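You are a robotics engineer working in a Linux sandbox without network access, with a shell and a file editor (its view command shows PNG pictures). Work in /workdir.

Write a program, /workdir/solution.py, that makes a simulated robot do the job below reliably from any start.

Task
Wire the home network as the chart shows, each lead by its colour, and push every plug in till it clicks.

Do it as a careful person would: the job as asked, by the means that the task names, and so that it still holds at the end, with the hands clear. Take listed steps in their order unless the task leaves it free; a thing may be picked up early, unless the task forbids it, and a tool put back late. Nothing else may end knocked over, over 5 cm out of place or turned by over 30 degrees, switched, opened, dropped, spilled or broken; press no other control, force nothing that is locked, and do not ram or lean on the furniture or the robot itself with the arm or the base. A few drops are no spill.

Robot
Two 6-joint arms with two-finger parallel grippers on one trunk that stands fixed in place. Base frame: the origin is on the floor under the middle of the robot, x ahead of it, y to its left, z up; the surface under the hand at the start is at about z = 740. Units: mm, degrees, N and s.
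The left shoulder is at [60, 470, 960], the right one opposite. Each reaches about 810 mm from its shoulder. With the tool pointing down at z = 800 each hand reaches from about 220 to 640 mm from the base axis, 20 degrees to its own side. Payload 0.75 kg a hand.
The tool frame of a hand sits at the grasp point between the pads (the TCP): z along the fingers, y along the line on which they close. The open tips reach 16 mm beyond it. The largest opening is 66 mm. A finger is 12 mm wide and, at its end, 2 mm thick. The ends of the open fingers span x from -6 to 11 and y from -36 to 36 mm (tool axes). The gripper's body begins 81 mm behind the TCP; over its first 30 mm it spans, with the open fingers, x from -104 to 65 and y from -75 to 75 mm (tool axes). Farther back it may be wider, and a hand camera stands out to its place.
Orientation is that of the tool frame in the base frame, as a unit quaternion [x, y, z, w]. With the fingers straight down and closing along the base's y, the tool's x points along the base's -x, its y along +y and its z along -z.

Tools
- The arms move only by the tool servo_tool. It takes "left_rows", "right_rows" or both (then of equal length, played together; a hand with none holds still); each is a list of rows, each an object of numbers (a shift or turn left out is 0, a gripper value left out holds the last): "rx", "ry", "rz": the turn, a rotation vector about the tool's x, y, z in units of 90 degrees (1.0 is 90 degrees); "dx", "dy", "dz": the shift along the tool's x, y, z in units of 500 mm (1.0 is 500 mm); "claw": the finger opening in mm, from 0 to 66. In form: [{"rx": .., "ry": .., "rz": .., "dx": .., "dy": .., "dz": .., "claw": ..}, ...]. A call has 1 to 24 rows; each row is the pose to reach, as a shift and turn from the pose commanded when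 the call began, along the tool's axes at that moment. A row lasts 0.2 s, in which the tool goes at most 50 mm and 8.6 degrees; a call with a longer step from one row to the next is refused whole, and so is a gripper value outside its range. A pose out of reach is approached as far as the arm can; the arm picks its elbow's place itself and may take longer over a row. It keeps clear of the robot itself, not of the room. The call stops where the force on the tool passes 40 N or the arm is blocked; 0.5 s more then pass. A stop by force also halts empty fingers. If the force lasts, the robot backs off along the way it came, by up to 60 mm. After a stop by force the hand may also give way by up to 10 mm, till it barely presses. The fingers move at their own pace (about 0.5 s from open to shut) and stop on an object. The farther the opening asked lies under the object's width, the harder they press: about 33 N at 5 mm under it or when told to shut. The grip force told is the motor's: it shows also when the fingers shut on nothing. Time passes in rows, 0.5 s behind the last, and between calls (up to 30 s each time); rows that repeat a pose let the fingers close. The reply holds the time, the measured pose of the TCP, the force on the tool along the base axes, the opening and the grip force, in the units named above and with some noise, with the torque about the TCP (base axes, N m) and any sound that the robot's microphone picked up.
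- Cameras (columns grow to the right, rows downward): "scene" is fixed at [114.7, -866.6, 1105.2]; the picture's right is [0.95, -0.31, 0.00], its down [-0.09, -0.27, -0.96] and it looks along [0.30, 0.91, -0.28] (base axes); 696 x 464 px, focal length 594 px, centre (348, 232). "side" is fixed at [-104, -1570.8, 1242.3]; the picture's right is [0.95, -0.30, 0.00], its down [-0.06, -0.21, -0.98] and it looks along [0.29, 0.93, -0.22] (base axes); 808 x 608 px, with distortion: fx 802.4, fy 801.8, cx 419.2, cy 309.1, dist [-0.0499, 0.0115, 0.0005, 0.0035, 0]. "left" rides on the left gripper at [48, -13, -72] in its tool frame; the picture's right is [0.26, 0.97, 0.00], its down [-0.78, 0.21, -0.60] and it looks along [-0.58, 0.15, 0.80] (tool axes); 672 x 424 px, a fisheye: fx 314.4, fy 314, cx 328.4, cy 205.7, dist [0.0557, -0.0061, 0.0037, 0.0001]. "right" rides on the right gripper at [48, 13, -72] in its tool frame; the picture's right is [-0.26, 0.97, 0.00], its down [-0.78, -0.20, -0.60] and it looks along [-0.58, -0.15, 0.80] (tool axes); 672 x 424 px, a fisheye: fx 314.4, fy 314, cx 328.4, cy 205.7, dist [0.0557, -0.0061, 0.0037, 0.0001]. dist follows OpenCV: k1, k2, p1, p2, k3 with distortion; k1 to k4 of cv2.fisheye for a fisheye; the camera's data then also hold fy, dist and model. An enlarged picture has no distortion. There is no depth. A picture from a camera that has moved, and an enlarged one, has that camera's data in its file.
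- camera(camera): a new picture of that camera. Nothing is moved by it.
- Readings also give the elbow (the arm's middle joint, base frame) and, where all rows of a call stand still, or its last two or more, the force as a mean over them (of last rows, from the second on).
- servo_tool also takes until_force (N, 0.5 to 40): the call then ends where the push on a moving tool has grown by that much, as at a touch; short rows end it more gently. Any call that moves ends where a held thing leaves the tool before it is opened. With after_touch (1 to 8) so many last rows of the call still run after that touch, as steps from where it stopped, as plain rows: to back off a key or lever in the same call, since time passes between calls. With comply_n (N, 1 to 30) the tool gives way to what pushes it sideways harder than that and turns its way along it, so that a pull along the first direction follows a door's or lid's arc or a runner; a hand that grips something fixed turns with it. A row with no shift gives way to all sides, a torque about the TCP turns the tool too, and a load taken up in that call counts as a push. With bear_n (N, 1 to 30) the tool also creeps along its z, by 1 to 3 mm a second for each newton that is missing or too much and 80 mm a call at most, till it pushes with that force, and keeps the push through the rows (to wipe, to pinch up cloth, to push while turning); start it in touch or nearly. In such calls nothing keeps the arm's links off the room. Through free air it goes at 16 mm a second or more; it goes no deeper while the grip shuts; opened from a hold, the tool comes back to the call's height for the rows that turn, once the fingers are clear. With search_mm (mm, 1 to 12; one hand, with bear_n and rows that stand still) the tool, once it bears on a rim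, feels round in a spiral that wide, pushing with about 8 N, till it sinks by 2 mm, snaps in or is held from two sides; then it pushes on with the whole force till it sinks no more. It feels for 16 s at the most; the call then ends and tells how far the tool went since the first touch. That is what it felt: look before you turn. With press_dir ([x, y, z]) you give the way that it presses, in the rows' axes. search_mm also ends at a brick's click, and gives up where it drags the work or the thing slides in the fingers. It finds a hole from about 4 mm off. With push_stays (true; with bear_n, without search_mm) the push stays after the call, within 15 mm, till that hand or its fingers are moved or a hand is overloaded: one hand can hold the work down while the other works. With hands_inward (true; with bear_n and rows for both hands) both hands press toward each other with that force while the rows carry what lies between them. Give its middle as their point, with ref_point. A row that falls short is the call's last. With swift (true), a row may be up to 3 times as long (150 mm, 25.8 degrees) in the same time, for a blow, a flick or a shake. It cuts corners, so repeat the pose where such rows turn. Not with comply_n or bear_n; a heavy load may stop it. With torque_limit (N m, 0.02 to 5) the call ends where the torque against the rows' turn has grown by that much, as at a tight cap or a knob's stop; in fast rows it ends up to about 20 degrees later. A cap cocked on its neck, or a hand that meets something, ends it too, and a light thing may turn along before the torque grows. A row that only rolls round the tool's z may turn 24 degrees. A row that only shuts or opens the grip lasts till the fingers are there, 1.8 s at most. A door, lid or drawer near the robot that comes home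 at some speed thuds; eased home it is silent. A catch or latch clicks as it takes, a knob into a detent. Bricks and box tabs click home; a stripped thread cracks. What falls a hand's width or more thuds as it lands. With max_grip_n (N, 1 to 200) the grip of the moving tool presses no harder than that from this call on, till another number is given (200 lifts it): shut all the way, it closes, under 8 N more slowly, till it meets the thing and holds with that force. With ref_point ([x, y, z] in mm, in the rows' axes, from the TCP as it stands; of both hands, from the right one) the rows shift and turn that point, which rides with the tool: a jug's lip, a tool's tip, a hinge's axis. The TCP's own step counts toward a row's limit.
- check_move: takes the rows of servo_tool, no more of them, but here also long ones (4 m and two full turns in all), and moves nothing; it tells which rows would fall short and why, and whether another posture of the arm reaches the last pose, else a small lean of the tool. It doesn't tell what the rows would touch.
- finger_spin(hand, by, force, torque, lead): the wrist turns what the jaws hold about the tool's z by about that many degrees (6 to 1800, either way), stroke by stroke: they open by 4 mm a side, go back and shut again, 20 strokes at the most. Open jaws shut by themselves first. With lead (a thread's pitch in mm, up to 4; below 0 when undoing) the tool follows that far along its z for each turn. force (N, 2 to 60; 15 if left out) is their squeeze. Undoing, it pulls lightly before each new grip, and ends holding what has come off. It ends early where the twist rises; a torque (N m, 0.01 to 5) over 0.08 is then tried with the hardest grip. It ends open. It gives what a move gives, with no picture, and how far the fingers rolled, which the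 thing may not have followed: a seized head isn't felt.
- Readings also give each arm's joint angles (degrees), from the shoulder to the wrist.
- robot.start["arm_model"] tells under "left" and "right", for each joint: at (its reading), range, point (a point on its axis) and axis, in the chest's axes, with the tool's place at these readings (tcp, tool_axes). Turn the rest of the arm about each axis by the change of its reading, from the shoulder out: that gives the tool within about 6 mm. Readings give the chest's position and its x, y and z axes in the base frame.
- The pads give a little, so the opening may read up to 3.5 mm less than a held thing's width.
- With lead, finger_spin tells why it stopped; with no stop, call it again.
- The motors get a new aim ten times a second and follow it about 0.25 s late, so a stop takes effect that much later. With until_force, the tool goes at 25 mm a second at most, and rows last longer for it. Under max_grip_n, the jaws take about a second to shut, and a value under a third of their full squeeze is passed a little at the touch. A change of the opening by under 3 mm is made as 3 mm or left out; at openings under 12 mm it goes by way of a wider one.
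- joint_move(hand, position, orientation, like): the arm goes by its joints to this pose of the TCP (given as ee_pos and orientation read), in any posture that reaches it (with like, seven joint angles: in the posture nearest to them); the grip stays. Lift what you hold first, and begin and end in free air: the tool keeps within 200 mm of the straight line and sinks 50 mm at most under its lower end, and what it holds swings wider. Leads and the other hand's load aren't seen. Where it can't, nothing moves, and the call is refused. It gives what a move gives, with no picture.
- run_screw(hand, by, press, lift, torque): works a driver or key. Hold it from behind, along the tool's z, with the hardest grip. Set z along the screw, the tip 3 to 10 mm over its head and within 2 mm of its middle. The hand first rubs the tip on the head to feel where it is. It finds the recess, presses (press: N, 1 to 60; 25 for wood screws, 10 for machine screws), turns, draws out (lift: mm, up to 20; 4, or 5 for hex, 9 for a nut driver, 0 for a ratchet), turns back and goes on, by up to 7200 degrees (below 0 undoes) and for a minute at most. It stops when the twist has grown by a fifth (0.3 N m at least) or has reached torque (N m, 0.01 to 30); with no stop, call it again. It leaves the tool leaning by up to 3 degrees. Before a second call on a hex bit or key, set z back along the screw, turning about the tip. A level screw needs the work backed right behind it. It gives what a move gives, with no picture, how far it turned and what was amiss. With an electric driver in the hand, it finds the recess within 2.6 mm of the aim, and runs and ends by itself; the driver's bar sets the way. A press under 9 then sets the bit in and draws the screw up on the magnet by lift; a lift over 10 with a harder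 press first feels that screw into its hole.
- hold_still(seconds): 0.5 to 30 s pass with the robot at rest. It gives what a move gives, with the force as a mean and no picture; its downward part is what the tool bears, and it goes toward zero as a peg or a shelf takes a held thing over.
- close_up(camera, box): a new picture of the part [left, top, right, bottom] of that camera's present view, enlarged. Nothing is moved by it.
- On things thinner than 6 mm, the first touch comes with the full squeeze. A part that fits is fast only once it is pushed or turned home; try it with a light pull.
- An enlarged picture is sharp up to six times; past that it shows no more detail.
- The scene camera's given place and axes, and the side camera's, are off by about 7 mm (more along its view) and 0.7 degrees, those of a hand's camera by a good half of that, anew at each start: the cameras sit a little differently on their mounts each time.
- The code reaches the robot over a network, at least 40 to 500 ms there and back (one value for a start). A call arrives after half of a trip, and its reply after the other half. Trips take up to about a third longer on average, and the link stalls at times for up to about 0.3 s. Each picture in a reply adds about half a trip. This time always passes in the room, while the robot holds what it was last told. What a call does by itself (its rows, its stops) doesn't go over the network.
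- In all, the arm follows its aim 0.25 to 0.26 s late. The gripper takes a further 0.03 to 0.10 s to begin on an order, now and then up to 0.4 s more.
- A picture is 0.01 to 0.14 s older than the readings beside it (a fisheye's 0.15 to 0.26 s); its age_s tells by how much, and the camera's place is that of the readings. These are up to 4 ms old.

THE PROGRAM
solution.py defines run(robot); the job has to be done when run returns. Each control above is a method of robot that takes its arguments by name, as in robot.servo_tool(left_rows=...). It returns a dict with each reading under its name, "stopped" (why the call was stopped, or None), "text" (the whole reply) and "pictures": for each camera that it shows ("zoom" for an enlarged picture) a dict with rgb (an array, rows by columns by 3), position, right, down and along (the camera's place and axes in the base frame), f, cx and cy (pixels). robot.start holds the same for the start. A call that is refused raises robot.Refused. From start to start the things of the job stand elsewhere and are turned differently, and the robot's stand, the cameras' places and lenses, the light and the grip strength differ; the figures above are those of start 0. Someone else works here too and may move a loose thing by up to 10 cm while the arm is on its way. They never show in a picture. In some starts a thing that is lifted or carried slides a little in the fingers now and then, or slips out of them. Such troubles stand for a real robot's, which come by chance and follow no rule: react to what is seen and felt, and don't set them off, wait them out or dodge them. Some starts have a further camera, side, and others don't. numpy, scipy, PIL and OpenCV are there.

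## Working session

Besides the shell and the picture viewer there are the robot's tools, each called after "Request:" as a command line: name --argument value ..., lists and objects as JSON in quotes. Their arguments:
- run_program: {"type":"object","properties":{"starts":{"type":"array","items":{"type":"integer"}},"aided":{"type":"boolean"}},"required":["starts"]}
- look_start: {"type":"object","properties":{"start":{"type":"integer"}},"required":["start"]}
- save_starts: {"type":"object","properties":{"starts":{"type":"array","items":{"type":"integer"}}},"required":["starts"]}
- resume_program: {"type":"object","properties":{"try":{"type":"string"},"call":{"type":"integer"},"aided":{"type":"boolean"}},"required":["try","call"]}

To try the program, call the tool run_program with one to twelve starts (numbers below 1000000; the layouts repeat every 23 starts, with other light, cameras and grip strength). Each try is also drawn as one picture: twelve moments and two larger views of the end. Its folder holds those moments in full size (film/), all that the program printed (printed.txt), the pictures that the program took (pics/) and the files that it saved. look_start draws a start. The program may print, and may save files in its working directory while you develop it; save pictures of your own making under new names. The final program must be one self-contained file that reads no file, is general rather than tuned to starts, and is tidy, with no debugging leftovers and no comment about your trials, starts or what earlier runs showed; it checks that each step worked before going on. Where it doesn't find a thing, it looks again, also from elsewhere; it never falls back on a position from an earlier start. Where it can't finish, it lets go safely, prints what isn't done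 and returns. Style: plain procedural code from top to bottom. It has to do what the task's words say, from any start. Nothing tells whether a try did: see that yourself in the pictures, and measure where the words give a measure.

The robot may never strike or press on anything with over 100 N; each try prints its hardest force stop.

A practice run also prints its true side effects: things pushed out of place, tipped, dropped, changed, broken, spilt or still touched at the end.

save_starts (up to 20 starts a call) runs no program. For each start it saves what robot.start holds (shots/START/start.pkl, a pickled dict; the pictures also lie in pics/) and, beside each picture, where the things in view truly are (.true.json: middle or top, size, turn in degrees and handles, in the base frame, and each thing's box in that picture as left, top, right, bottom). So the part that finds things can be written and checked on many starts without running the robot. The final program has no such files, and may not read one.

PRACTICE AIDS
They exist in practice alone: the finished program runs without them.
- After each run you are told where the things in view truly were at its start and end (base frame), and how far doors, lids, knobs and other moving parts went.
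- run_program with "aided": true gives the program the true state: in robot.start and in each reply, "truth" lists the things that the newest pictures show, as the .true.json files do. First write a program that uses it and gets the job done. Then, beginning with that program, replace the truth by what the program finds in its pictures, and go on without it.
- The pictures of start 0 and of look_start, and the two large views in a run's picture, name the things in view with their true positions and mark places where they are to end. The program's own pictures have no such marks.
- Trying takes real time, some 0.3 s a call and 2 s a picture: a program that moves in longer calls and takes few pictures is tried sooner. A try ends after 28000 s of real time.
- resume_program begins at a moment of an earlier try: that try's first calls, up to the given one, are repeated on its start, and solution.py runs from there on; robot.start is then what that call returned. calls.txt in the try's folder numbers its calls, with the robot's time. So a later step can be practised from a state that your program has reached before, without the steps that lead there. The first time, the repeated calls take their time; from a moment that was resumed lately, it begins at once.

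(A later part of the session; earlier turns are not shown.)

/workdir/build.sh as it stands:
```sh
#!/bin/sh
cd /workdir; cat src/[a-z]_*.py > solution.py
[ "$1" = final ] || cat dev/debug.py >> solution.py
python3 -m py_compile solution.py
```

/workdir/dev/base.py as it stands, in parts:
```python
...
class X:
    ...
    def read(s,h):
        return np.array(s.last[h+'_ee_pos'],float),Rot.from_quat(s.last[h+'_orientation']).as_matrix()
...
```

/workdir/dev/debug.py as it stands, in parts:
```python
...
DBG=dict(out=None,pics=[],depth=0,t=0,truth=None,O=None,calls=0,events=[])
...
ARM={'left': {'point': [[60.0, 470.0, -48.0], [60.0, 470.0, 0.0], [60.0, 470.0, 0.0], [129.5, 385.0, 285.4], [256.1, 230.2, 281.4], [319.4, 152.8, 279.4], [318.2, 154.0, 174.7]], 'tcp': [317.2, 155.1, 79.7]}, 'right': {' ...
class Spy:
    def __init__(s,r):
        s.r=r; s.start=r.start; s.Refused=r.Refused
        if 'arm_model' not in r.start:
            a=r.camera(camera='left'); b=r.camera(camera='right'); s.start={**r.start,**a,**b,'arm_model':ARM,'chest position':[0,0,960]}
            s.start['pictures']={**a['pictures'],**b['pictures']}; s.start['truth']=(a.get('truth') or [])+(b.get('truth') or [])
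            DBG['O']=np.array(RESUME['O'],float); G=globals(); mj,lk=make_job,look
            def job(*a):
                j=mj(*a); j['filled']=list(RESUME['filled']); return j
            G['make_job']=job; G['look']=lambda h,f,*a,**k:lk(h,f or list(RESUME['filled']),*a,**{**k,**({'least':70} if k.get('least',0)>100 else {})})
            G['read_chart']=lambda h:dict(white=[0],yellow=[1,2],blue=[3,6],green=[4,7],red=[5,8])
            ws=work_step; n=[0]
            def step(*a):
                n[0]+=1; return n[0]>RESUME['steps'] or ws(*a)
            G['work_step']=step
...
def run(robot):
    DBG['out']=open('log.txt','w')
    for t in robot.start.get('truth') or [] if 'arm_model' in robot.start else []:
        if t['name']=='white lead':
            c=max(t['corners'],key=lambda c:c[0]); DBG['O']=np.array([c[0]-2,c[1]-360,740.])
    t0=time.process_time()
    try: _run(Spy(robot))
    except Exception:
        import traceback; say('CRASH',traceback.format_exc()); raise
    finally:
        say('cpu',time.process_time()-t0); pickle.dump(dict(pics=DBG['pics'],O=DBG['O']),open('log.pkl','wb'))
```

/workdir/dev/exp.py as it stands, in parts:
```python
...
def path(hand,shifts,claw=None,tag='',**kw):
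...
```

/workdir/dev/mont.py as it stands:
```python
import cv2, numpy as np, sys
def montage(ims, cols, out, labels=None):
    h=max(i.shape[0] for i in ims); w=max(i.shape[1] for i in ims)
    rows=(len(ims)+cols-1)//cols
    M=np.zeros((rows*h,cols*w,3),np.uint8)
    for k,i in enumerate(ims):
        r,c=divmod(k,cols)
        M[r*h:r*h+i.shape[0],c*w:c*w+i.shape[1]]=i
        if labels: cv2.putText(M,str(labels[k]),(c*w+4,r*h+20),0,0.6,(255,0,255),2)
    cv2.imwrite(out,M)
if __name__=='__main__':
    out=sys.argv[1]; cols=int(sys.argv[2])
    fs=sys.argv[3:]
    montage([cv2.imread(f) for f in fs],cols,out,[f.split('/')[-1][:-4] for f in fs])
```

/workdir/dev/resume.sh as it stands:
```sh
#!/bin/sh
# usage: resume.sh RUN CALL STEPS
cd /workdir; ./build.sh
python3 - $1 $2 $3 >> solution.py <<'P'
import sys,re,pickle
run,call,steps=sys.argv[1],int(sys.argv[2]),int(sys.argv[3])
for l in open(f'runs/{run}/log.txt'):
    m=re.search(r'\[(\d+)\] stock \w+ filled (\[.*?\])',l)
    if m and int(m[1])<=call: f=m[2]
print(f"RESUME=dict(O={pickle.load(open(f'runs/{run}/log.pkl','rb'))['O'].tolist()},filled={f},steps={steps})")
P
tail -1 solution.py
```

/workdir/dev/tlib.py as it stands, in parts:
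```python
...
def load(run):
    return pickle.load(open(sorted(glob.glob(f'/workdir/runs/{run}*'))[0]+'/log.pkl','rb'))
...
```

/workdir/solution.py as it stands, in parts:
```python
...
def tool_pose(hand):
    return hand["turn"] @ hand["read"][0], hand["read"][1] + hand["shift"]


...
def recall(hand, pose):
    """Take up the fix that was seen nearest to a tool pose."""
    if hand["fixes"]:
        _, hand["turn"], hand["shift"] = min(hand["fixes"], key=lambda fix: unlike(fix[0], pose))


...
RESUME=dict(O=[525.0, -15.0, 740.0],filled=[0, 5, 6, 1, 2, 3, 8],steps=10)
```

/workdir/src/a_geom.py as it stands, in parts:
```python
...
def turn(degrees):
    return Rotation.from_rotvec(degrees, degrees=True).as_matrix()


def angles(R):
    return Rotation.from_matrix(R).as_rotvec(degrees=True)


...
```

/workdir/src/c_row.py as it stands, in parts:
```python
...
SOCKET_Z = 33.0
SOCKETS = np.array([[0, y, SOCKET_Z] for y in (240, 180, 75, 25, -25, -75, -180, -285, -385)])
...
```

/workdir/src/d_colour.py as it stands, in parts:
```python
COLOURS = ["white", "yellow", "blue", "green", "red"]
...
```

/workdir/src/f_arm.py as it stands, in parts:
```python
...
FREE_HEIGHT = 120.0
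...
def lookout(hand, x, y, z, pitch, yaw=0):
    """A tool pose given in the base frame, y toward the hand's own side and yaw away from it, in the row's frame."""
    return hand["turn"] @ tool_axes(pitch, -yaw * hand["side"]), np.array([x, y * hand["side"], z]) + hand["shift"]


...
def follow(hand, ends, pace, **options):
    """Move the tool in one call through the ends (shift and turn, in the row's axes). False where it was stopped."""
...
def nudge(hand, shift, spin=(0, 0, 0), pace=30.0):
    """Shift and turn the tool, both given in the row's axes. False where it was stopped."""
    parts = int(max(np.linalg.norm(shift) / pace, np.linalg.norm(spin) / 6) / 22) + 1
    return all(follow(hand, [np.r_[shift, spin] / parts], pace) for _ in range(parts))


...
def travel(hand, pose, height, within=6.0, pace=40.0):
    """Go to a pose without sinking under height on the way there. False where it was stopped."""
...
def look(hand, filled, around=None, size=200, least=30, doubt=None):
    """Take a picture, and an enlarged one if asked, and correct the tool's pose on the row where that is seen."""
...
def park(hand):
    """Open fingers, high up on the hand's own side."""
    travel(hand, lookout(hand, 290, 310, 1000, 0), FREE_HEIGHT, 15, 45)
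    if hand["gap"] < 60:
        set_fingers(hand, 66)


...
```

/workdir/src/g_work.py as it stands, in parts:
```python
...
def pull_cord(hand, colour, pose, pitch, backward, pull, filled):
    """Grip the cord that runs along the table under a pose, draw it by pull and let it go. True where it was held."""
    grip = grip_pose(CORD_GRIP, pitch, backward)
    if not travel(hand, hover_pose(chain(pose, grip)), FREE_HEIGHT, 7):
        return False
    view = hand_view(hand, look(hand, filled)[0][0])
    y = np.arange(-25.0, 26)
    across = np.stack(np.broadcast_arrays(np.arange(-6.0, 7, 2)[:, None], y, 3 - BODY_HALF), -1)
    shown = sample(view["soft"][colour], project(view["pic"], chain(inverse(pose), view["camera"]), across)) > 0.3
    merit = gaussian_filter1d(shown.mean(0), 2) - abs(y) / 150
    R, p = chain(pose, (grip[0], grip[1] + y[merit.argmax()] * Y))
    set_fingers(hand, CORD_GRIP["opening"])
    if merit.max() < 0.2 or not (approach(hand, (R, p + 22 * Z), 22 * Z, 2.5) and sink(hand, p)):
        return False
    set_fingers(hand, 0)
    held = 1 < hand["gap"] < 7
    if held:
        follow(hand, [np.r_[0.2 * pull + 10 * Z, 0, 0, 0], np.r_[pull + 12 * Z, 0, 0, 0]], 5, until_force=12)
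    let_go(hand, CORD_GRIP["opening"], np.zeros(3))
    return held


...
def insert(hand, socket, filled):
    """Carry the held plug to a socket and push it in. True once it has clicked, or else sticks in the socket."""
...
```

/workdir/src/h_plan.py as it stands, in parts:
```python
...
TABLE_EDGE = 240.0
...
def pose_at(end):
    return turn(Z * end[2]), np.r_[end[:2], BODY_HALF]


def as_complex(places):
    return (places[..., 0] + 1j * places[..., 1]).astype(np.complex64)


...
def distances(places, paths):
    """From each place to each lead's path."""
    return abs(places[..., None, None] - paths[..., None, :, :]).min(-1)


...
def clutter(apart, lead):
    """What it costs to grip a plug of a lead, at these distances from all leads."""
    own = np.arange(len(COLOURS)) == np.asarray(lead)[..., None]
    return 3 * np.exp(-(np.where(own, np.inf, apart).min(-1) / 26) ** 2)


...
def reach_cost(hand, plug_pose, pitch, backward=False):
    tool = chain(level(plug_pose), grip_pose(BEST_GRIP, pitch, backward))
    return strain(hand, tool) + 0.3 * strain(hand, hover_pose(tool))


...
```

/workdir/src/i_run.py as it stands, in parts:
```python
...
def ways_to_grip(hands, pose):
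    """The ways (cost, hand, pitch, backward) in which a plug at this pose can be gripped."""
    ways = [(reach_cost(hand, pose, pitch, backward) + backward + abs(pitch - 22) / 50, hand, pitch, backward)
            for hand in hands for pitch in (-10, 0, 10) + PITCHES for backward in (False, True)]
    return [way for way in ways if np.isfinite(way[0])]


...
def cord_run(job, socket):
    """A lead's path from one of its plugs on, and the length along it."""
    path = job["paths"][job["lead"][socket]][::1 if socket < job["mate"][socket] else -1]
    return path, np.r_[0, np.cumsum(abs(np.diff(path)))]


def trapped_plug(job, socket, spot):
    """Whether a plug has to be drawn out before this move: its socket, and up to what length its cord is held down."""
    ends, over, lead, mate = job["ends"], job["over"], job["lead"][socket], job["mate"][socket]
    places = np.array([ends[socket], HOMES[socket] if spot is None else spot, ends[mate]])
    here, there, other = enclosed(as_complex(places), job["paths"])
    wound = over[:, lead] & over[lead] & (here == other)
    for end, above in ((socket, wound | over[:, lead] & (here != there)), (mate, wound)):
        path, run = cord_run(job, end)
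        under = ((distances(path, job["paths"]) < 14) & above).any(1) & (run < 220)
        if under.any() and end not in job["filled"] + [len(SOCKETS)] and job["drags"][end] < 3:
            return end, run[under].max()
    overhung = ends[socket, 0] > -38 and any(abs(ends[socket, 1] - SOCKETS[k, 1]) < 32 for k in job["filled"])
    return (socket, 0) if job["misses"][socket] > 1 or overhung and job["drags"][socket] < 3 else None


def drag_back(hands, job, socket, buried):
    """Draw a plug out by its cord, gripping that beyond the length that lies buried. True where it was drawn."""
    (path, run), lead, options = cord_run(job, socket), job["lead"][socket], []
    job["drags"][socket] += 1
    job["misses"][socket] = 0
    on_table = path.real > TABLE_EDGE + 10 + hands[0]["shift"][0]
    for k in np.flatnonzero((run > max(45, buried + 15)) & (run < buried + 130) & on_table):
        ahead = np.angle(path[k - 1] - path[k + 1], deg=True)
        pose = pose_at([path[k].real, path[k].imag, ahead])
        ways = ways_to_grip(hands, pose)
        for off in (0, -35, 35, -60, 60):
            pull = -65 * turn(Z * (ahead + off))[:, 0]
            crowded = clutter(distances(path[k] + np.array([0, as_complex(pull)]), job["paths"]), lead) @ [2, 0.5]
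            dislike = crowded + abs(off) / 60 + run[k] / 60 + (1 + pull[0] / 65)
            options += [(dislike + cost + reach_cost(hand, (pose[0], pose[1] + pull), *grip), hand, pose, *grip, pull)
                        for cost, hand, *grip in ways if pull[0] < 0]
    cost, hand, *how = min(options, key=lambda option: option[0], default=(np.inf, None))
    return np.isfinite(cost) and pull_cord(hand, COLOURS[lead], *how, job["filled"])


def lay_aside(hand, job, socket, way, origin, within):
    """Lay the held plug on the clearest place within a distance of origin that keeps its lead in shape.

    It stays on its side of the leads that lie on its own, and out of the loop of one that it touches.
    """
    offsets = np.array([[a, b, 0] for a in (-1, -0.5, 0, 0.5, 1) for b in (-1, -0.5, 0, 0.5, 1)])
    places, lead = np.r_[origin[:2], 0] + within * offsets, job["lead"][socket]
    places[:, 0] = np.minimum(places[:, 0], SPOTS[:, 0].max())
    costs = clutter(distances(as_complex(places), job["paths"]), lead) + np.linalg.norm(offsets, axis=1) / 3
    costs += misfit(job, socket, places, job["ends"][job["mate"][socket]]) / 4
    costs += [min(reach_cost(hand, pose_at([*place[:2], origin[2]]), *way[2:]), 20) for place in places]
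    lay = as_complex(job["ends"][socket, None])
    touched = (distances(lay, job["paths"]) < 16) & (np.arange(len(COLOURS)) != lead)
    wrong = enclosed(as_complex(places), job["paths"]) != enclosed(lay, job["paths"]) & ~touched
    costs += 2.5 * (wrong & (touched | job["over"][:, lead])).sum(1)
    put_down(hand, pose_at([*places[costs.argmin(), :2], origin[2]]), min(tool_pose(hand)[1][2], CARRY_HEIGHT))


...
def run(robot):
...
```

Request:
resume_program --try "017_start5" --call 745 --aided true

```text
start 5: the program crashed; ended at 1188 s after 0 calls; force stops 0; side effects: none; picture: runs/022_start5/film.png
truly, at the start (base frame, mm): yellow lead middle [344.0, -58.0, 743.0]; yellow plug middle [451.0, 9.0, 747.0], turned -84.0 degrees; yellow plug middle [462.0, -101.0, 747.0], turned -84.0 degrees; blue lead middle [301.0, -370.0, 743.0]; blue plug middle [401.0, -295.0, 747.0], turned -79.0 degrees; blue plug middle [422.0, -403.0, 747.0], turned -79.0 degrees; green lead middle [323.0, 179.0, 743.0]; green plug middle [448.0, 191.0, 747.0], turned -111.0 degrees; green plug middle [409.0, 88.0, 747.0], turned -111.0 degrees; red lead middle [359.0, -227.0, 743.0]; red plug middle [466.0, -162.0, 747.0], turned -85.0 degrees; red plug middle [476.0, -271.0, 747.0], turned -85.0 degrees; white lead middle [414.0, 304.0, 748.0]; white plug middle [477.0, 241.0, 747.0], turned -88.0 degrees
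truly, at the end (base frame, mm): yellow lead middle [407.0, 87.0, 763.0]; yellow plug middle [513.0, 165.0, 773.0], turned -90.0 degrees; yellow plug middle [513.0, 59.0, 773.0], turned -88.0 degrees; blue lead middle [410.0, -92.0, 755.0]; blue plug middle [513.0, 10.0, 773.0], turned -89.0 degrees; blue plug middle [513.0, -195.0, 773.0], turned -91.0 degrees; green lead middle [355.0, 116.0, 745.0]; green plug middle [476.0, 187.0, 747.0], turned -91.0 degrees; green plug middle [407.0, -44.0, 750.0], turned -146.0 degrees; red lead middle [437.0, -246.0, 758.0]; red plug middle [513.0, -91.0, 773.0], turned -89.0 degrees; red plug middle [513.0, -400.0, 773.0], turned -90.0 degrees; white lead middle [430.0, 289.0, 754.0]; white plug middle [512.0, 225.0, 773.0], turned -90.0 degrees
Traceback (most recent call last):
  File "solution.py", line 1867, in run
    try: _run(Spy(robot))
         ~~~~^^^^^^^^^^^^
  File "solution.py", line 1744, in run
    hands = [make_hand(robot, "right"), make_hand(robot, "left")]
             ~~~~~~~~~^^^^^^^^^^^^^^^^
  File "solution.py", line 622, in make_hand
    pic = robot.start["pictures"][name]
          ~~~~~~~~~~~~~~~~~~~~~~~^^^^^^
KeyError: 'right'
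```

```bash
cd /workdir; python3 - <<'E'
import re
p='dev/debug.py'; s=open(p).read()
s=s.replace("if 'arm_model' not in r.start:","if 'RESUME' in globals():").replace(",'arm_model':ARM,'chest position':[0,0,960]","").replace("if 'arm_model' in robot.start else []","if 'RESUME' not in globals() else []")
s=re.sub(r"ARM=.*\n","",s)
open(p,'w').write(s)
E
dev/resume.sh 017_start5 745 10
```

```text
RESUME=dict(O=[525.0, -15.0, 740.0],filled=[0, 5, 6, 1, 2, 3, 8],steps=10)
```

Request:
resume_program --try "017_start5" --call 745 --aided true

```text
start 5: the program ran to its end; ended at 1211 s after 18 calls; force stops 0; side effects: none; picture: runs/023_start5/film.png
truly, at the start (base frame, mm): yellow lead middle [344.0, -58.0, 743.0]; yellow plug middle [451.0, 9.0, 747.0], turned -84.0 degrees; yellow plug middle [462.0, -101.0, 747.0], turned -84.0 degrees; blue lead middle [301.0, -370.0, 743.0]; blue plug middle [401.0, -295.0, 747.0], turned -79.0 degrees; blue plug middle [422.0, -403.0, 747.0], turned -79.0 degrees; green lead middle [323.0, 179.0, 743.0]; green plug middle [448.0, 191.0, 747.0], turned -111.0 degrees; green plug middle [409.0, 88.0, 747.0], turned -111.0 degrees; red lead middle [359.0, -227.0, 743.0]; red plug middle [466.0, -162.0, 747.0], turned -85.0 degrees; red plug middle [476.0, -271.0, 747.0], turned -85.0 degrees; white lead middle [414.0, 304.0, 748.0]; white plug middle [477.0, 241.0, 747.0], turned -88.0 degrees
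truly, at the end (base frame, mm): yellow lead middle [407.0, 87.0, 763.0]; yellow plug middle [513.0, 165.0, 773.0], turned -90.0 degrees; yellow plug middle [513.0, 59.0, 773.0], turned -88.0 degrees; blue lead middle [410.0, -92.0, 755.0]; blue plug middle [513.0, 10.0, 773.0], turned -89.0 degrees; blue plug middle [513.0, -195.0, 773.0], turned -91.0 degrees; green lead middle [355.0, 116.0, 745.0]; green plug middle [476.0, 187.0, 747.0], turned -91.0 degrees; green plug middle [407.0, -44.0, 750.0], turned -146.0 degrees; red lead middle [437.0, -246.0, 758.0]; red plug middle [513.0, -91.0, 773.0], turned -89.0 degrees; red plug middle [513.0, -400.0, 773.0], turned -90.0 degrees; white lead middle [430.0, 289.0, 754.0]; white plug middle [512.0, 225.0, 773.0], turned -90.0 degrees
Not done: the devices were not found, so nothing is plugged in.
```

```bash
cd /workdir; grep look runs/023_start5/log.txt; grep -h "look pic [0-3] " runs/01[67]*/log.txt | grep "\[[0-9]\]\|\[1[0-3]\]" | cut -c1-70
```

```text
[2] look pic 0 right False (54, 0.31) [-500.    0. -740.] [0. 0. 0.]
[4] look pic 1 right False (63, 0.44) [-500.    0. -740.] [0. 0. 0.]
[6] look pic 2 right True (85, 0.62) [-535.7   20.1 -746.9] [ 1.   2.7 -2.3]
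[9] look pic 3 left False (78, 0.41) [-535.7   20.1 -746.9] [0. 0. 0.]
[11] look pic 4 left False (69, 0.55) [-535.7   20.1 -746.9] [0. 0. 0.]
[13] look pic 5 left False (57, 0.47) [-535.7   20.1 -746.9] [0. 0. 0.]
[15] look pic 6 left False (65, 0.62) [-535.7   20.1 -746.9] [0. 0. 0.]
[4] look pic 0 right True (313, 0.89) [-519.6   14.1 -737.9] [-3.  -1.
[7] look pic 1 left True (265, 0.93) [-519.7   16.9 -737.9] [ 0.1 -1.5
 [12] look pic 3 right True (92, 0.81) [-523.1   15.1 -739.7] [-2.8 -0
[4] look pic 0 right True (256, 0.96) [-526.7 -136.4 -742.8] [ 1.3 -0.
[7] look pic 1 left True (264, 0.9) [-524.9 -136.1 -739.9] [-0.9 -1.3 
 [12] look pic 3 right False (35, 0.83) [-526.7 -136.4 -742.8] [ 1.3 -
[4] look pic 0 right True (230, 0.96) [-516.   -41.9 -738.9] [-3.4 -0.
[8] look pic 1 left True (262, 0.9) [-524.6  -39.8 -737.2] [ 1.2 -1.7 
[4] look pic 0 right True (230, 0.92) [-525.    15.3 -740.1] [-0.1 -0.
[7] look pic 1 left True (216, 0.97) [-520.6   22.2 -740.4] [-0.1  0.5
 [12] look pic 3 right True (93, 0.82) [-526.    16.4 -739.1] [-0.1 -0
[4] look pic 0 right True (184, 0.78) [-525.1  -89.8 -743.9] [ 0.   0.
[7] look pic 1 left True (298, 0.86) [-527.1  -87.8 -740. ] [ 0.5 -0.9
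 [12] look pic 3 right False (58, 0.72) [-525.1  -89.8 -743.9] [ 0.   
[4] look pic 0 right True (193, 0.92) [-530.   -41.9 -745.1] [ 2.   2.
[7] look pic 1 left True (235, 0.9) [-524.5  -20.5 -747.5] [-0.6  2.3 
 [12] look pic 3 right False (35, 0.42) [-530.   -41.9 -745.1] [ 2.   
[4] look pic 0 right True (209, 0.9) [-530.2  -35.9 -742.4] [0.5 1.4 1
[7] look pic 1 left True (233, 0.94) [-528.5  -40.3 -738.9] [-0.5 -1.1
 [13] look pic 3 right True (134, 0.99) [-529.3  -30.7 -741.2] [1.9 0.
[4] look pic 0 right True (189, 0.9) [-518.5    3.6 -741.9] [-0.9  1.1
[8] look pic 1 left True (256, 0.97) [-514.9   27.1 -737.9] [ 2.3 -0.1
[4] look pic 0 right True (236, 0.89) [-533.7   12.4 -743.6] [ 3.7  3.
[7] look pic 1 left True (214, 0.9) [-529.9   14.5 -740.7] [-3.   0.8 
[4] look pic 0 right True (334, 0.94) [-468.1  -41.3 -739.3] [-1.7 -0.
[7] look pic 1 left True (333, 0.95) [-470.9  -35.4 -737.1] [ 1.6 -1.9
 [13] look pic 3 right True (128, 0.99) [-470.4  -40.5 -739.9] [-2.   
[4] look pic 0 right True (186, 0.79) [-524.9  -89.8 -743.5] [ 0.1  1.
[7] look pic 1 left True (300, 0.86) [-527.   -87.6 -740.1] [ 0.6 -0.9
 [13] look pic 3 right True (116, 0.84) [-526.6  -85.7 -742.5] [ 0.3  
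[4] look pic 0 right True (201, 0.95) [-529.8  -41.1 -745. ] [ 2.   2.
[7] look pic 1 left True (230, 0.89) [-524.3  -20.4 -747.6] [-0.5  2.3
```

```bash
cd /workdir; python3 - <<'E'
p='dev/debug.py'; s=open(p).read()
s=s.replace("            ws=work_step;","""            def fr(hands):
                for h in hands: h['shift']=-DBG['O']; park(h)
                for h in hands: travel(h,lookout(h,340,90,900,30),FREE_HEIGHT,12); look(h,[],least=40,doubt=(8,8,6,2.5,2.5,2.5)); park(h)
                return all(h['fixes'] for h in hands)
            G['find_row']=fr
            ws=work_step;""")
open(p,'w').write(s)
E
dev/resume.sh 017_start5 745 10
```

```text
RESUME=dict(O=[525.0, -15.0, 740.0],filled=[0, 5, 6, 1, 2, 3, 8],steps=10)
```

Request:
resume_program --try "017_start5" --call 745 --aided true

```text
start 5: the program ran to its end; ended at 1199 s after 8 calls; force stops 0; side effects: none; picture: runs/024_start5/film.png
truly, at the start (base frame, mm): yellow lead middle [344.0, -58.0, 743.0]; yellow plug middle [451.0, 9.0, 747.0], turned -84.0 degrees; yellow plug middle [462.0, -101.0, 747.0], turned -84.0 degrees; blue lead middle [301.0, -370.0, 743.0]; blue plug middle [401.0, -295.0, 747.0], turned -79.0 degrees; blue plug middle [422.0, -403.0, 747.0], turned -79.0 degrees; green lead middle [323.0, 179.0, 743.0]; green plug middle [448.0, 191.0, 747.0], turned -111.0 degrees; green plug middle [409.0, 88.0, 747.0], turned -111.0 degrees; red lead middle [359.0, -227.0, 743.0]; red plug middle [466.0, -162.0, 747.0], turned -85.0 degrees; red plug middle [476.0, -271.0, 747.0], turned -85.0 degrees; white lead middle [414.0, 304.0, 748.0]; white plug middle [477.0, 241.0, 747.0], turned -88.0 degrees
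truly, at the end (base frame, mm): yellow lead middle [407.0, 87.0, 763.0]; yellow plug middle [513.0, 165.0, 773.0], turned -90.0 degrees; yellow plug middle [513.0, 59.0, 773.0], turned -88.0 degrees; blue lead middle [410.0, -92.0, 755.0]; blue plug middle [513.0, 10.0, 773.0], turned -89.0 degrees; blue plug middle [513.0, -195.0, 773.0], turned -91.0 degrees; green lead middle [355.0, 116.0, 745.0]; green plug middle [476.0, 187.0, 747.0], turned -91.0 degrees; green plug middle [407.0, -44.0, 750.0], turned -146.0 degrees; red lead middle [437.0, -246.0, 758.0]; red plug middle [513.0, -91.0, 773.0], turned -89.0 degrees; red plug middle [513.0, -400.0, 773.0], turned -90.0 degrees; white lead middle [430.0, 289.0, 754.0]; white plug middle [512.0, 225.0, 773.0], turned -90.0 degrees
Not done: the devices were not found, so nothing is plugged in.
```

```bash
cd /workdir; cat runs/024_start5/log.txt | cut -c1-200; python3 - <<'E'
import sys; sys.path.insert(0,'/workdir/dev')
from tlib import *
P=load('024_start5')['pics']; Q=load('017_start5')['pics']
for p in P: print(p['cam'],p['mount'][1],angles(p['mount'][0]))
for c in('right','left'):
    p=[q for q in Q if q['cam']==c][0]; print(c,p['mount'][1],angles(p['mount'][0]))
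E
```

```text
[1] . r d [ 96.7 223.7 -58.6] at [-185.5  -80.6  161.7]  F [-1.6 -2.  -0.2] gap 65.8    [-35  52  84]
[2] look pic 0 right False (59, 0.37) [-525.   15. -740.] [0. 0. 0.]
[3] . r d [   5.9 -215.9  106.9] at [-231.6 -292.   255.8]  F [ 2.   1.4 -0.3] gap 65.8    [ 0 76 34]
[4] . l d [  94.4 -219.9  -73.4] at [-184.4  112.5  160.9]  F [-0.1  2.8  1.6] gap 65.8    [-35  52  84]
[5] look pic 1 left False (53, 0.49) [-525.   15. -740.] [0. 0. 0.]
[6] . l d [  3.3 214.1 108.1] at [-234.9  320.   255.4]  F [ 1.8 -0.9 -1.4] gap 65.8    [ 0 76 35]
[6] cpu 1.7192070940000002
right [ 53.38  12.76 -77.9 ] [-25.74 -33.71 100.86]
left [ 48.1 -15.8 -73.7] [-31.5  -23.63  72.65]
right [ 53.38  12.75 -78.09] [-25.72 -33.7  100.86]
left [ 48.17 -15.86 -74.03] [-31.48 -23.62  72.63]
```

```bash
cd /workdir; python3 - <<'E'
p='dev/debug.py'; s=open(p).read()
a=s.index("            def fr(hands):"); b=s.index("            G['find_row']=fr")
s=s[:a]+"""            def fr(hands):
                for h in hands:
                    h['fixes']=[((np.array(R),np.array(p)),np.array(t),np.array(sh)) for c,R,p,t,sh in RESUME['fixes'] if c==h['name']]
                    h['shift']=-DBG['O']; recall(h,tool_pose(h))
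                return True
"""+s[b:]
open(p,'w').write(s)
p='dev/resume.sh'; s=open(p).read()
s=s.replace('''print(f"RESUME=dict(O=''','''P=pickle.load(open(f'runs/{run}/log.pkl','rb'))['pics']; fx=[]
for l in open(f'runs/{run}/log.txt'):
    m=re.search(r'\\[(\\d+)\\] look pic (\\d+) \\w+ True',l)
    if m and int(m[1])<=call:
        p=P[int(m[2])]; (R,t),(Q,u)=p['tool'],p['read']; fx.append((p['cam'],R.round(5).tolist(),t.round(2).tolist(),(R@Q.T).round(5).tolist(),(t-u).round(2).tolist()))
print(f"RESUME=dict(fixes={fx[-60:]},O=''').replace("tail -1 solution.py","tail -1 solution.py | rev | cut -c1-80 | rev")
open(p,'w').write(s)
E
dev/resume.sh 017_start5 745 10
```

```text
dev/resume.sh: line 17: rev: command not found
dev/resume.sh: line 17: rev: command not found
```

Request:
resume_program --try "017_start5" --call 745 --aided true

```text
start 5: the program ran to its end; ended at 1773 s after 372 calls; force stops 0; side effects: none; picture: runs/025_start5/film.png
truly, at the start (base frame, mm): yellow lead middle [344.0, -58.0, 743.0]; yellow plug middle [451.0, 9.0, 747.0], turned -84.0 degrees; yellow plug middle [462.0, -101.0, 747.0], turned -84.0 degrees; blue lead middle [301.0, -370.0, 743.0]; blue plug middle [401.0, -295.0, 747.0], turned -79.0 degrees; blue plug middle [422.0, -403.0, 747.0], turned -79.0 degrees; green lead middle [323.0, 179.0, 743.0]; green plug middle [448.0, 191.0, 747.0], turned -111.0 degrees; green plug middle [409.0, 88.0, 747.0], turned -111.0 degrees; red lead middle [359.0, -227.0, 743.0]; red plug middle [466.0, -162.0, 747.0], turned -85.0 degrees; red plug middle [476.0, -271.0, 747.0], turned -85.0 degrees; white lead middle [414.0, 304.0, 748.0]; white plug middle [477.0, 241.0, 747.0], turned -88.0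 degrees
truly, at the end (base frame, mm): yellow lead middle [415.0, 65.0, 766.0]; yellow plug middle [513.0, 164.0, 773.0], turned -88.0 degrees; yellow plug middle [513.0, 59.0, 773.0], turned -88.0 degrees; blue lead middle [411.0, -84.0, 755.0]; blue plug middle [513.0, 10.0, 773.0], turned -89.0 degrees; blue plug middle [513.0, -195.0, 773.0], turned -91.0 degrees; green lead middle [333.0, 52.0, 747.0]; green plug middle [392.0, 171.0, 747.0], turned -64.0 degrees; green plug middle [467.0, -46.0, 751.0], turned -95.0 degrees; red lead middle [436.0, -246.0, 758.0]; red plug middle [513.0, -91.0, 773.0], turned -89.0 degrees; red plug middle [513.0, -400.0, 773.0], turned -91.0 degrees; white lead middle [430.0, 289.0, 754.0]; white plug middle [512.0, 225.0, 773.0], turned -90.0 degrees
Not done: no plug is in router 2
Not done: no plug is in phone adapter
```

```bash
cd /workdir; sed -i 's/ | rev | cut -c1-80 | rev/ | tail -c 80/' dev/resume.sh; python3 dev/sum.py 025; python3 dev/v_steps.py 025_start5 0 440 3; grep -A22 "> pull_cord" runs/025_start5/log.txt | sed -E 's/ +/ /g; s/\[[ 0-9-]*\]$//' | cut -c1-150 | head -24
```

```text
025_start5: gB(-135,200) DRAGT@28 gB(-135,200) DRAGT@58 gA(-110,-40)[2.5] DRAGT@89 gA(-110,-40)<T6.5>[2.2] gB(-135,120)<T1.7> gA(-110,-100) gB(-85,80)[2.6] DRAGT@242 gB(-110,180) gA(-110,-80) gB(-135,180) | calls 370 cpu 137
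 [14] > pull_cord left green <[-217.5 109.9 7.5] [ 0. 0. -57.]> 10 False [-35.4 54.5 -0. ] [0,5,6,1,2,3,8]
 [15] . l d [-143.5 -120.9 -161. ] at [-233.3 139.1 113.5] F [-1. 2.7 0.1] gap 65.8 
 [16] . l d [ 4.8 -12.4 6.6] at [-228.6 125. 119.5] F [-1.9 3. 1.1] gap 65.8 
 [17] . l d [ 0.1 1.6 -47.5] at [-225.8 125.1 76.9] F [-0.6 -0.5 2. ] gap 65.8 
 [18] look pic 6 left True (141, 0.9) [-525.5 12.1 -738.3] [-2.2 0.8 3.6]
 [19] . l d [0. 0. 0.] at [-225.1 124. 75.1] F [-0.4 0. 1.9] gap 23.9 
 [20] . l d [ 7.8 -15.8 -36.3] at [-219.5 111.7 35.6] F [-1.1 2.4 0.9] gap 23.9 
 [21] . l d [ 3.1 -3.4 3.4] at [-217. 108.6 38.6] F [-1.1 0.8 1.9] gap 23.9 
 [22] . l d [ 0.7 -0.5 -20.1] at [-214.8 106.4 21.9] F [ 0.4 -0.3 1.7] gap 23.9 
 [23] . l d [-0. 0. -4.9] at [-214.8 106.9 17.3] F [0.3 0.9 6.7] gap 23.9 
 [23] > unload left
 [24] . l d [ 3. -2.3 5.8] at [-215.1 107.7 17.6] F [-0.6 1.6 0.3] gap 23.9 
 [24] < unload None
 [25] . l d [0. 0. 0.] at [-214.8 107.7 17.7] F [0.2 0.4 0.1] gap 3.9 
 [26] . l d [-35.6 54.3 12.4] at [-243. 160.2 27.6] F [ 3.1 -3.3 -1.6] gap 3.9 {'until_force': 12} 
 [26] > unload left
 [26] < unload None
 [27] . l d [0. 0. 0.] at [-244.2 161.9 26.7] F [ 1.2 -2.2 -1.7] gap 23.9 
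 [28] . l d [ 0.1 -0.3 60. ] at [-247.4 164.6 83.9] F [ 0.3 0.8 -2.6] gap 23.9 
 [28] < pull_cord True
[28] < drag_back True
[29] . l d [ 0. -0.1 36.1] at [-248.7 162.7 119.5] F [ 0.5 0.4 -1.8] gap 23.9 
[30] . l d [-106.3 101.7 154.4] at [-227.7 317.8 264.8] F [ 0.1 0.9 -1.6] gap 23.9 
--
```

View /workdir/viz/a.png

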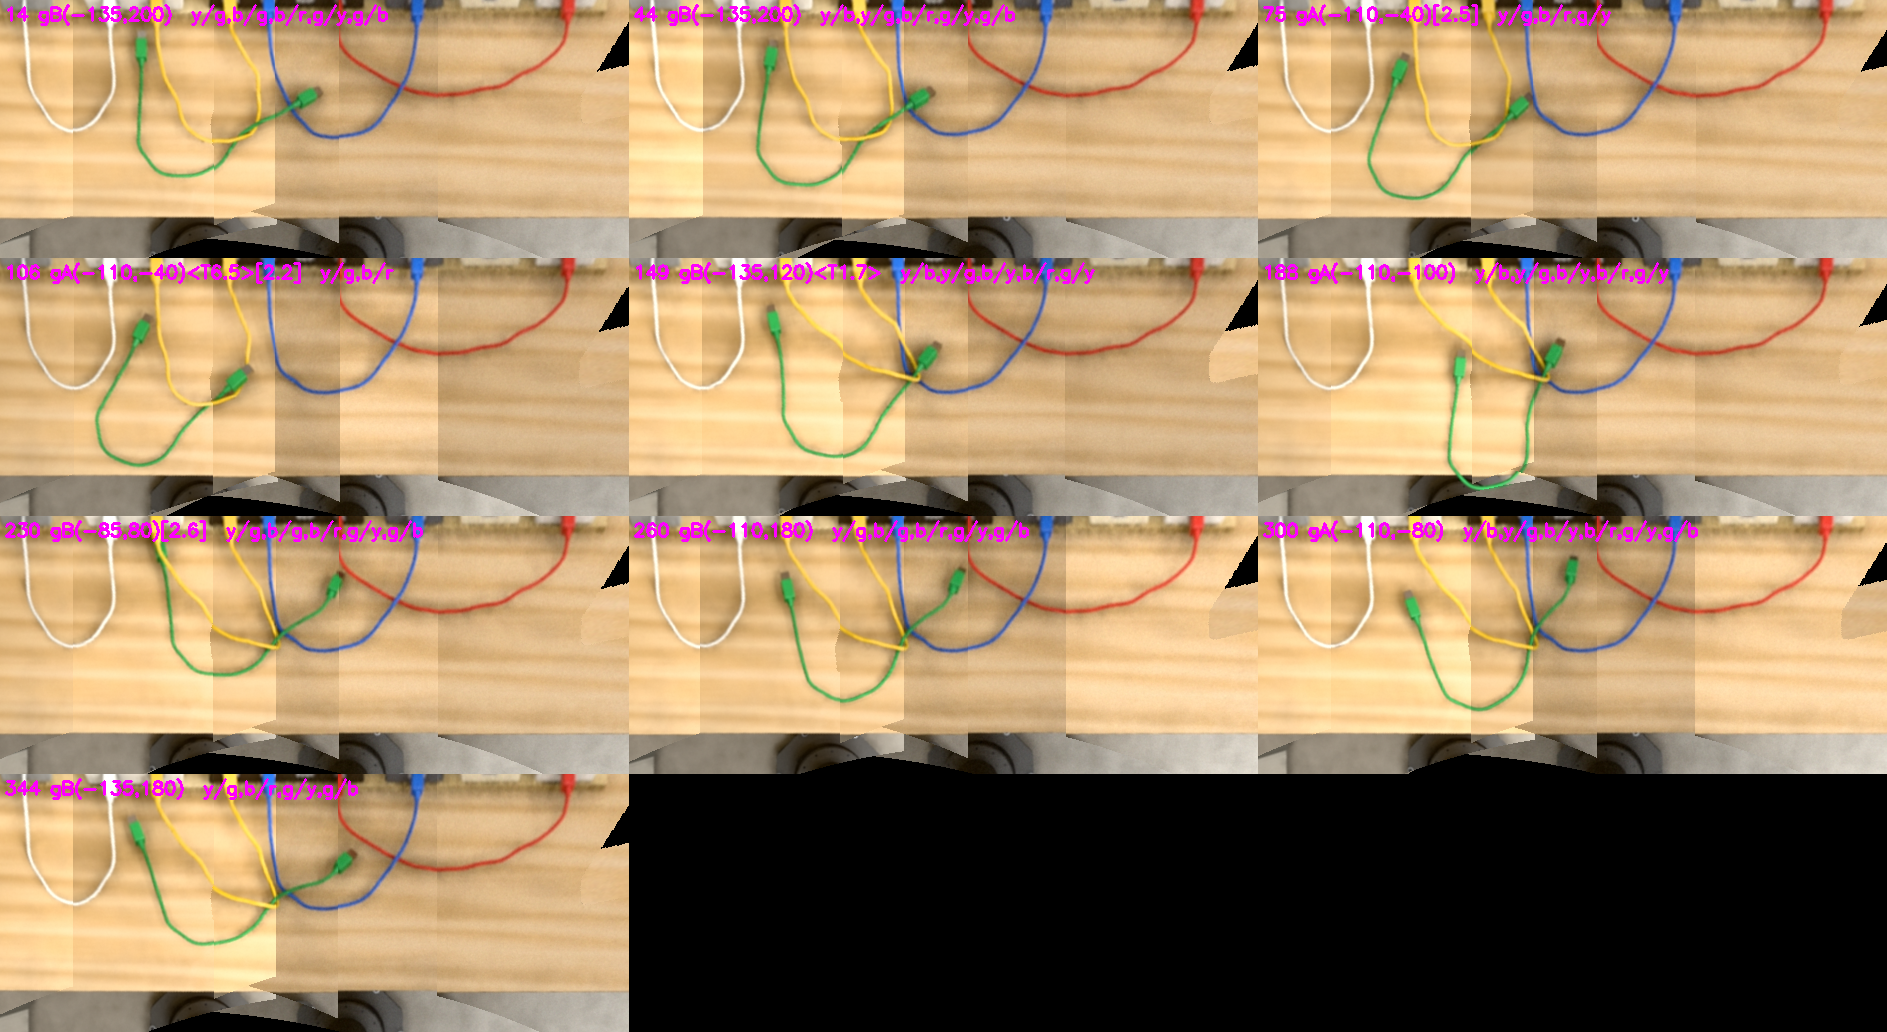

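```bash
cd /workdir; python3 - <<'E'
p='src/i_run.py'; s=open(p).read()
old=s[s.index('def drag_back'):s.index('def lay_aside')]
new='''def drag_back(hands, job, socket, buried):
    """Draw a plug out by its cord, gripping that beyond the length that lies buried. True where it was drawn."""
    (path, run), lead, mate, options = cord_run(job, socket), job["lead"][socket], job["mate"][socket], []
    on_table = path.real > TABLE_EDGE + 10 + hands[0]["shift"][0]
    for k in np.flatnonzero((run > max(45, buried + 15)) & (run < buried + 130) & on_table):
        ahead = np.angle(path[k - 1] - path[k + 1], deg=True)
        pose = pose_at([path[k].real, path[k].imag, ahead])
        ways = ways_to_grip(hands, pose)
        for off in (0, -35, 35, -60, 60):
            pull = -70 * turn(Z * (ahead + off))[:, 0] + min(12 + 0.8 * buried, 0.7 * run[k]) * Z
            crowded = clutter(distances(path[k] + np.array([0, as_complex(pull)]), job["paths"]), lead) @ [2, 0.5]
            dislike = crowded + abs(off) / 60 + run[k] / 60 + pull[0] / 70
            slack = run[-1] - run[k] - np.linalg.norm(pose[1] + pull - np.r_[job["ends"][mate, :2], SOCKET_Z])
            if pull[0] < 0 and (slack > 5 or mate not in job["filled"] + [len(SOCKETS)]):
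                options += [(dislike + cost + reach_cost(hand, (pose[0], pose[1] + pull), *grip), hand, pose, *grip, pull)
                            for cost, hand, *grip in ways]
    cost, hand, *how = min(options, key=lambda option: option[0], default=(np.inf, None))
    job["drags"][socket] += 1 if np.isfinite(cost) else MOST_DRAGS / 2
    job["misses"][socket] = 0
    return np.isfinite(cost) and pull_cord(hand, COLOURS[lead], *how, job["filled"])


'''
s=s.replace(old,new).replace('job["drags"][end] < 3','job["drags"][end] < MOST_DRAGS').replace('job["drags"][socket] < 3','job["drags"][socket] < MOST_DRAGS')
s="MOST_DRAGS = 6\n\n\n"+s
open(p,'w').write(s)
p='src/g_work.py'; s=open(p).read()
s=s.replace('''        follow(hand, [np.r_[0.2 * pull + 10 * Z, 0, 0, 0], np.r_[pull + 12 * Z, 0, 0, 0]], 5, until_force=12)
''','''        follow(hand, [np.r_[0.7 * pull[:2], 12, 0, 0, 0], np.r_[pull, 0, 0, 0]], 8, until_force=12)
        nudge(hand, Z * min(0, p[2] + 20 - tool_pose(hand)[1][2]), pace=12)
''')
open(p,'w').write(s)
E
dev/resume.sh 017_start5 745 8
```

```text
13.91, -739.16])],O=[525.0, -15.0, 740.0],filled=[0, 5, 6, 1, 2, 3, 8],steps=8)
```

Request:
resume_program --try "017_start5" --call 745 --aided true

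```text
start 5: the program ran to its end; ended at 1649 s after 290 calls; force stops 0; side effects: none; picture: runs/026_start5/film.png
truly, at the start (base frame, mm): yellow lead middle [344.0, -58.0, 743.0]; yellow plug middle [451.0, 9.0, 747.0], turned -84.0 degrees; yellow plug middle [462.0, -101.0, 747.0], turned -84.0 degrees; blue lead middle [301.0, -370.0, 743.0]; blue plug middle [401.0, -295.0, 747.0], turned -79.0 degrees; blue plug middle [422.0, -403.0, 747.0], turned -79.0 degrees; green lead middle [323.0, 179.0, 743.0]; green plug middle [448.0, 191.0, 747.0], turned -111.0 degrees; green plug middle [409.0, 88.0, 747.0], turned -111.0 degrees; red lead middle [359.0, -227.0, 743.0]; red plug middle [466.0, -162.0, 747.0], turned -85.0 degrees; red plug middle [476.0, -271.0, 747.0], turned -85.0 degrees; white lead middle [414.0, 304.0, 748.0]; white plug middle [477.0, 241.0, 747.0], turned -88.0 degrees
truly, at the end (base frame, mm): yellow lead middle [386.0, 101.0, 754.0]; yellow plug middle [471.0, 184.0, 747.0], turned -85.0 degrees; yellow plug middle [513.0, 60.0, 773.0], turned -91.0 degrees; blue lead middle [410.0, -81.0, 756.0]; blue plug middle [513.0, 9.0, 773.0], turned -89.0 degrees; blue plug middle [513.0, -195.0, 773.0], turned -92.0 degrees; green lead middle [270.0, 26.0, 744.0]; green plug middle [388.0, 102.0, 748.0], turned -80.0 degrees; green plug middle [374.0, -52.0, 748.0], turned -91.0 degrees; red lead middle [437.0, -246.0, 757.0]; red plug middle [513.0, -91.0, 773.0], turned -89.0 degrees; red plug middle [513.0, -400.0, 773.0], turned -90.0 degrees; white lead middle [430.0, 289.0, 754.0]; white plug middle [512.0, 225.0, 773.0], turned -90.0 degrees
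Not done: no plug is in modem LAN
Not done: no plug is in router 2
Not done: no plug is in phone adapter
```

```bash
cd /workdir; python3 dev/sum.py 026; python3 dev/v_steps.py 026_start5 0 540 3
```

```text
026_start5: gB(-135,200) STOP@25 DRAGT@28 gA(-110,-40)[3.0] DRAGT@60 gA(-110,-40)<T7.7>[3.4] DRAGT@91 gA(-110,-40) gB(-135,220)[3.7] CORD@161 EMPTY@195 gB(-135,120) gA(-135,-180)<T6.5> DRAGT@252 gA(-135,-180)<T6.5> DRAGT@284 | calls 288 cpu 104
```

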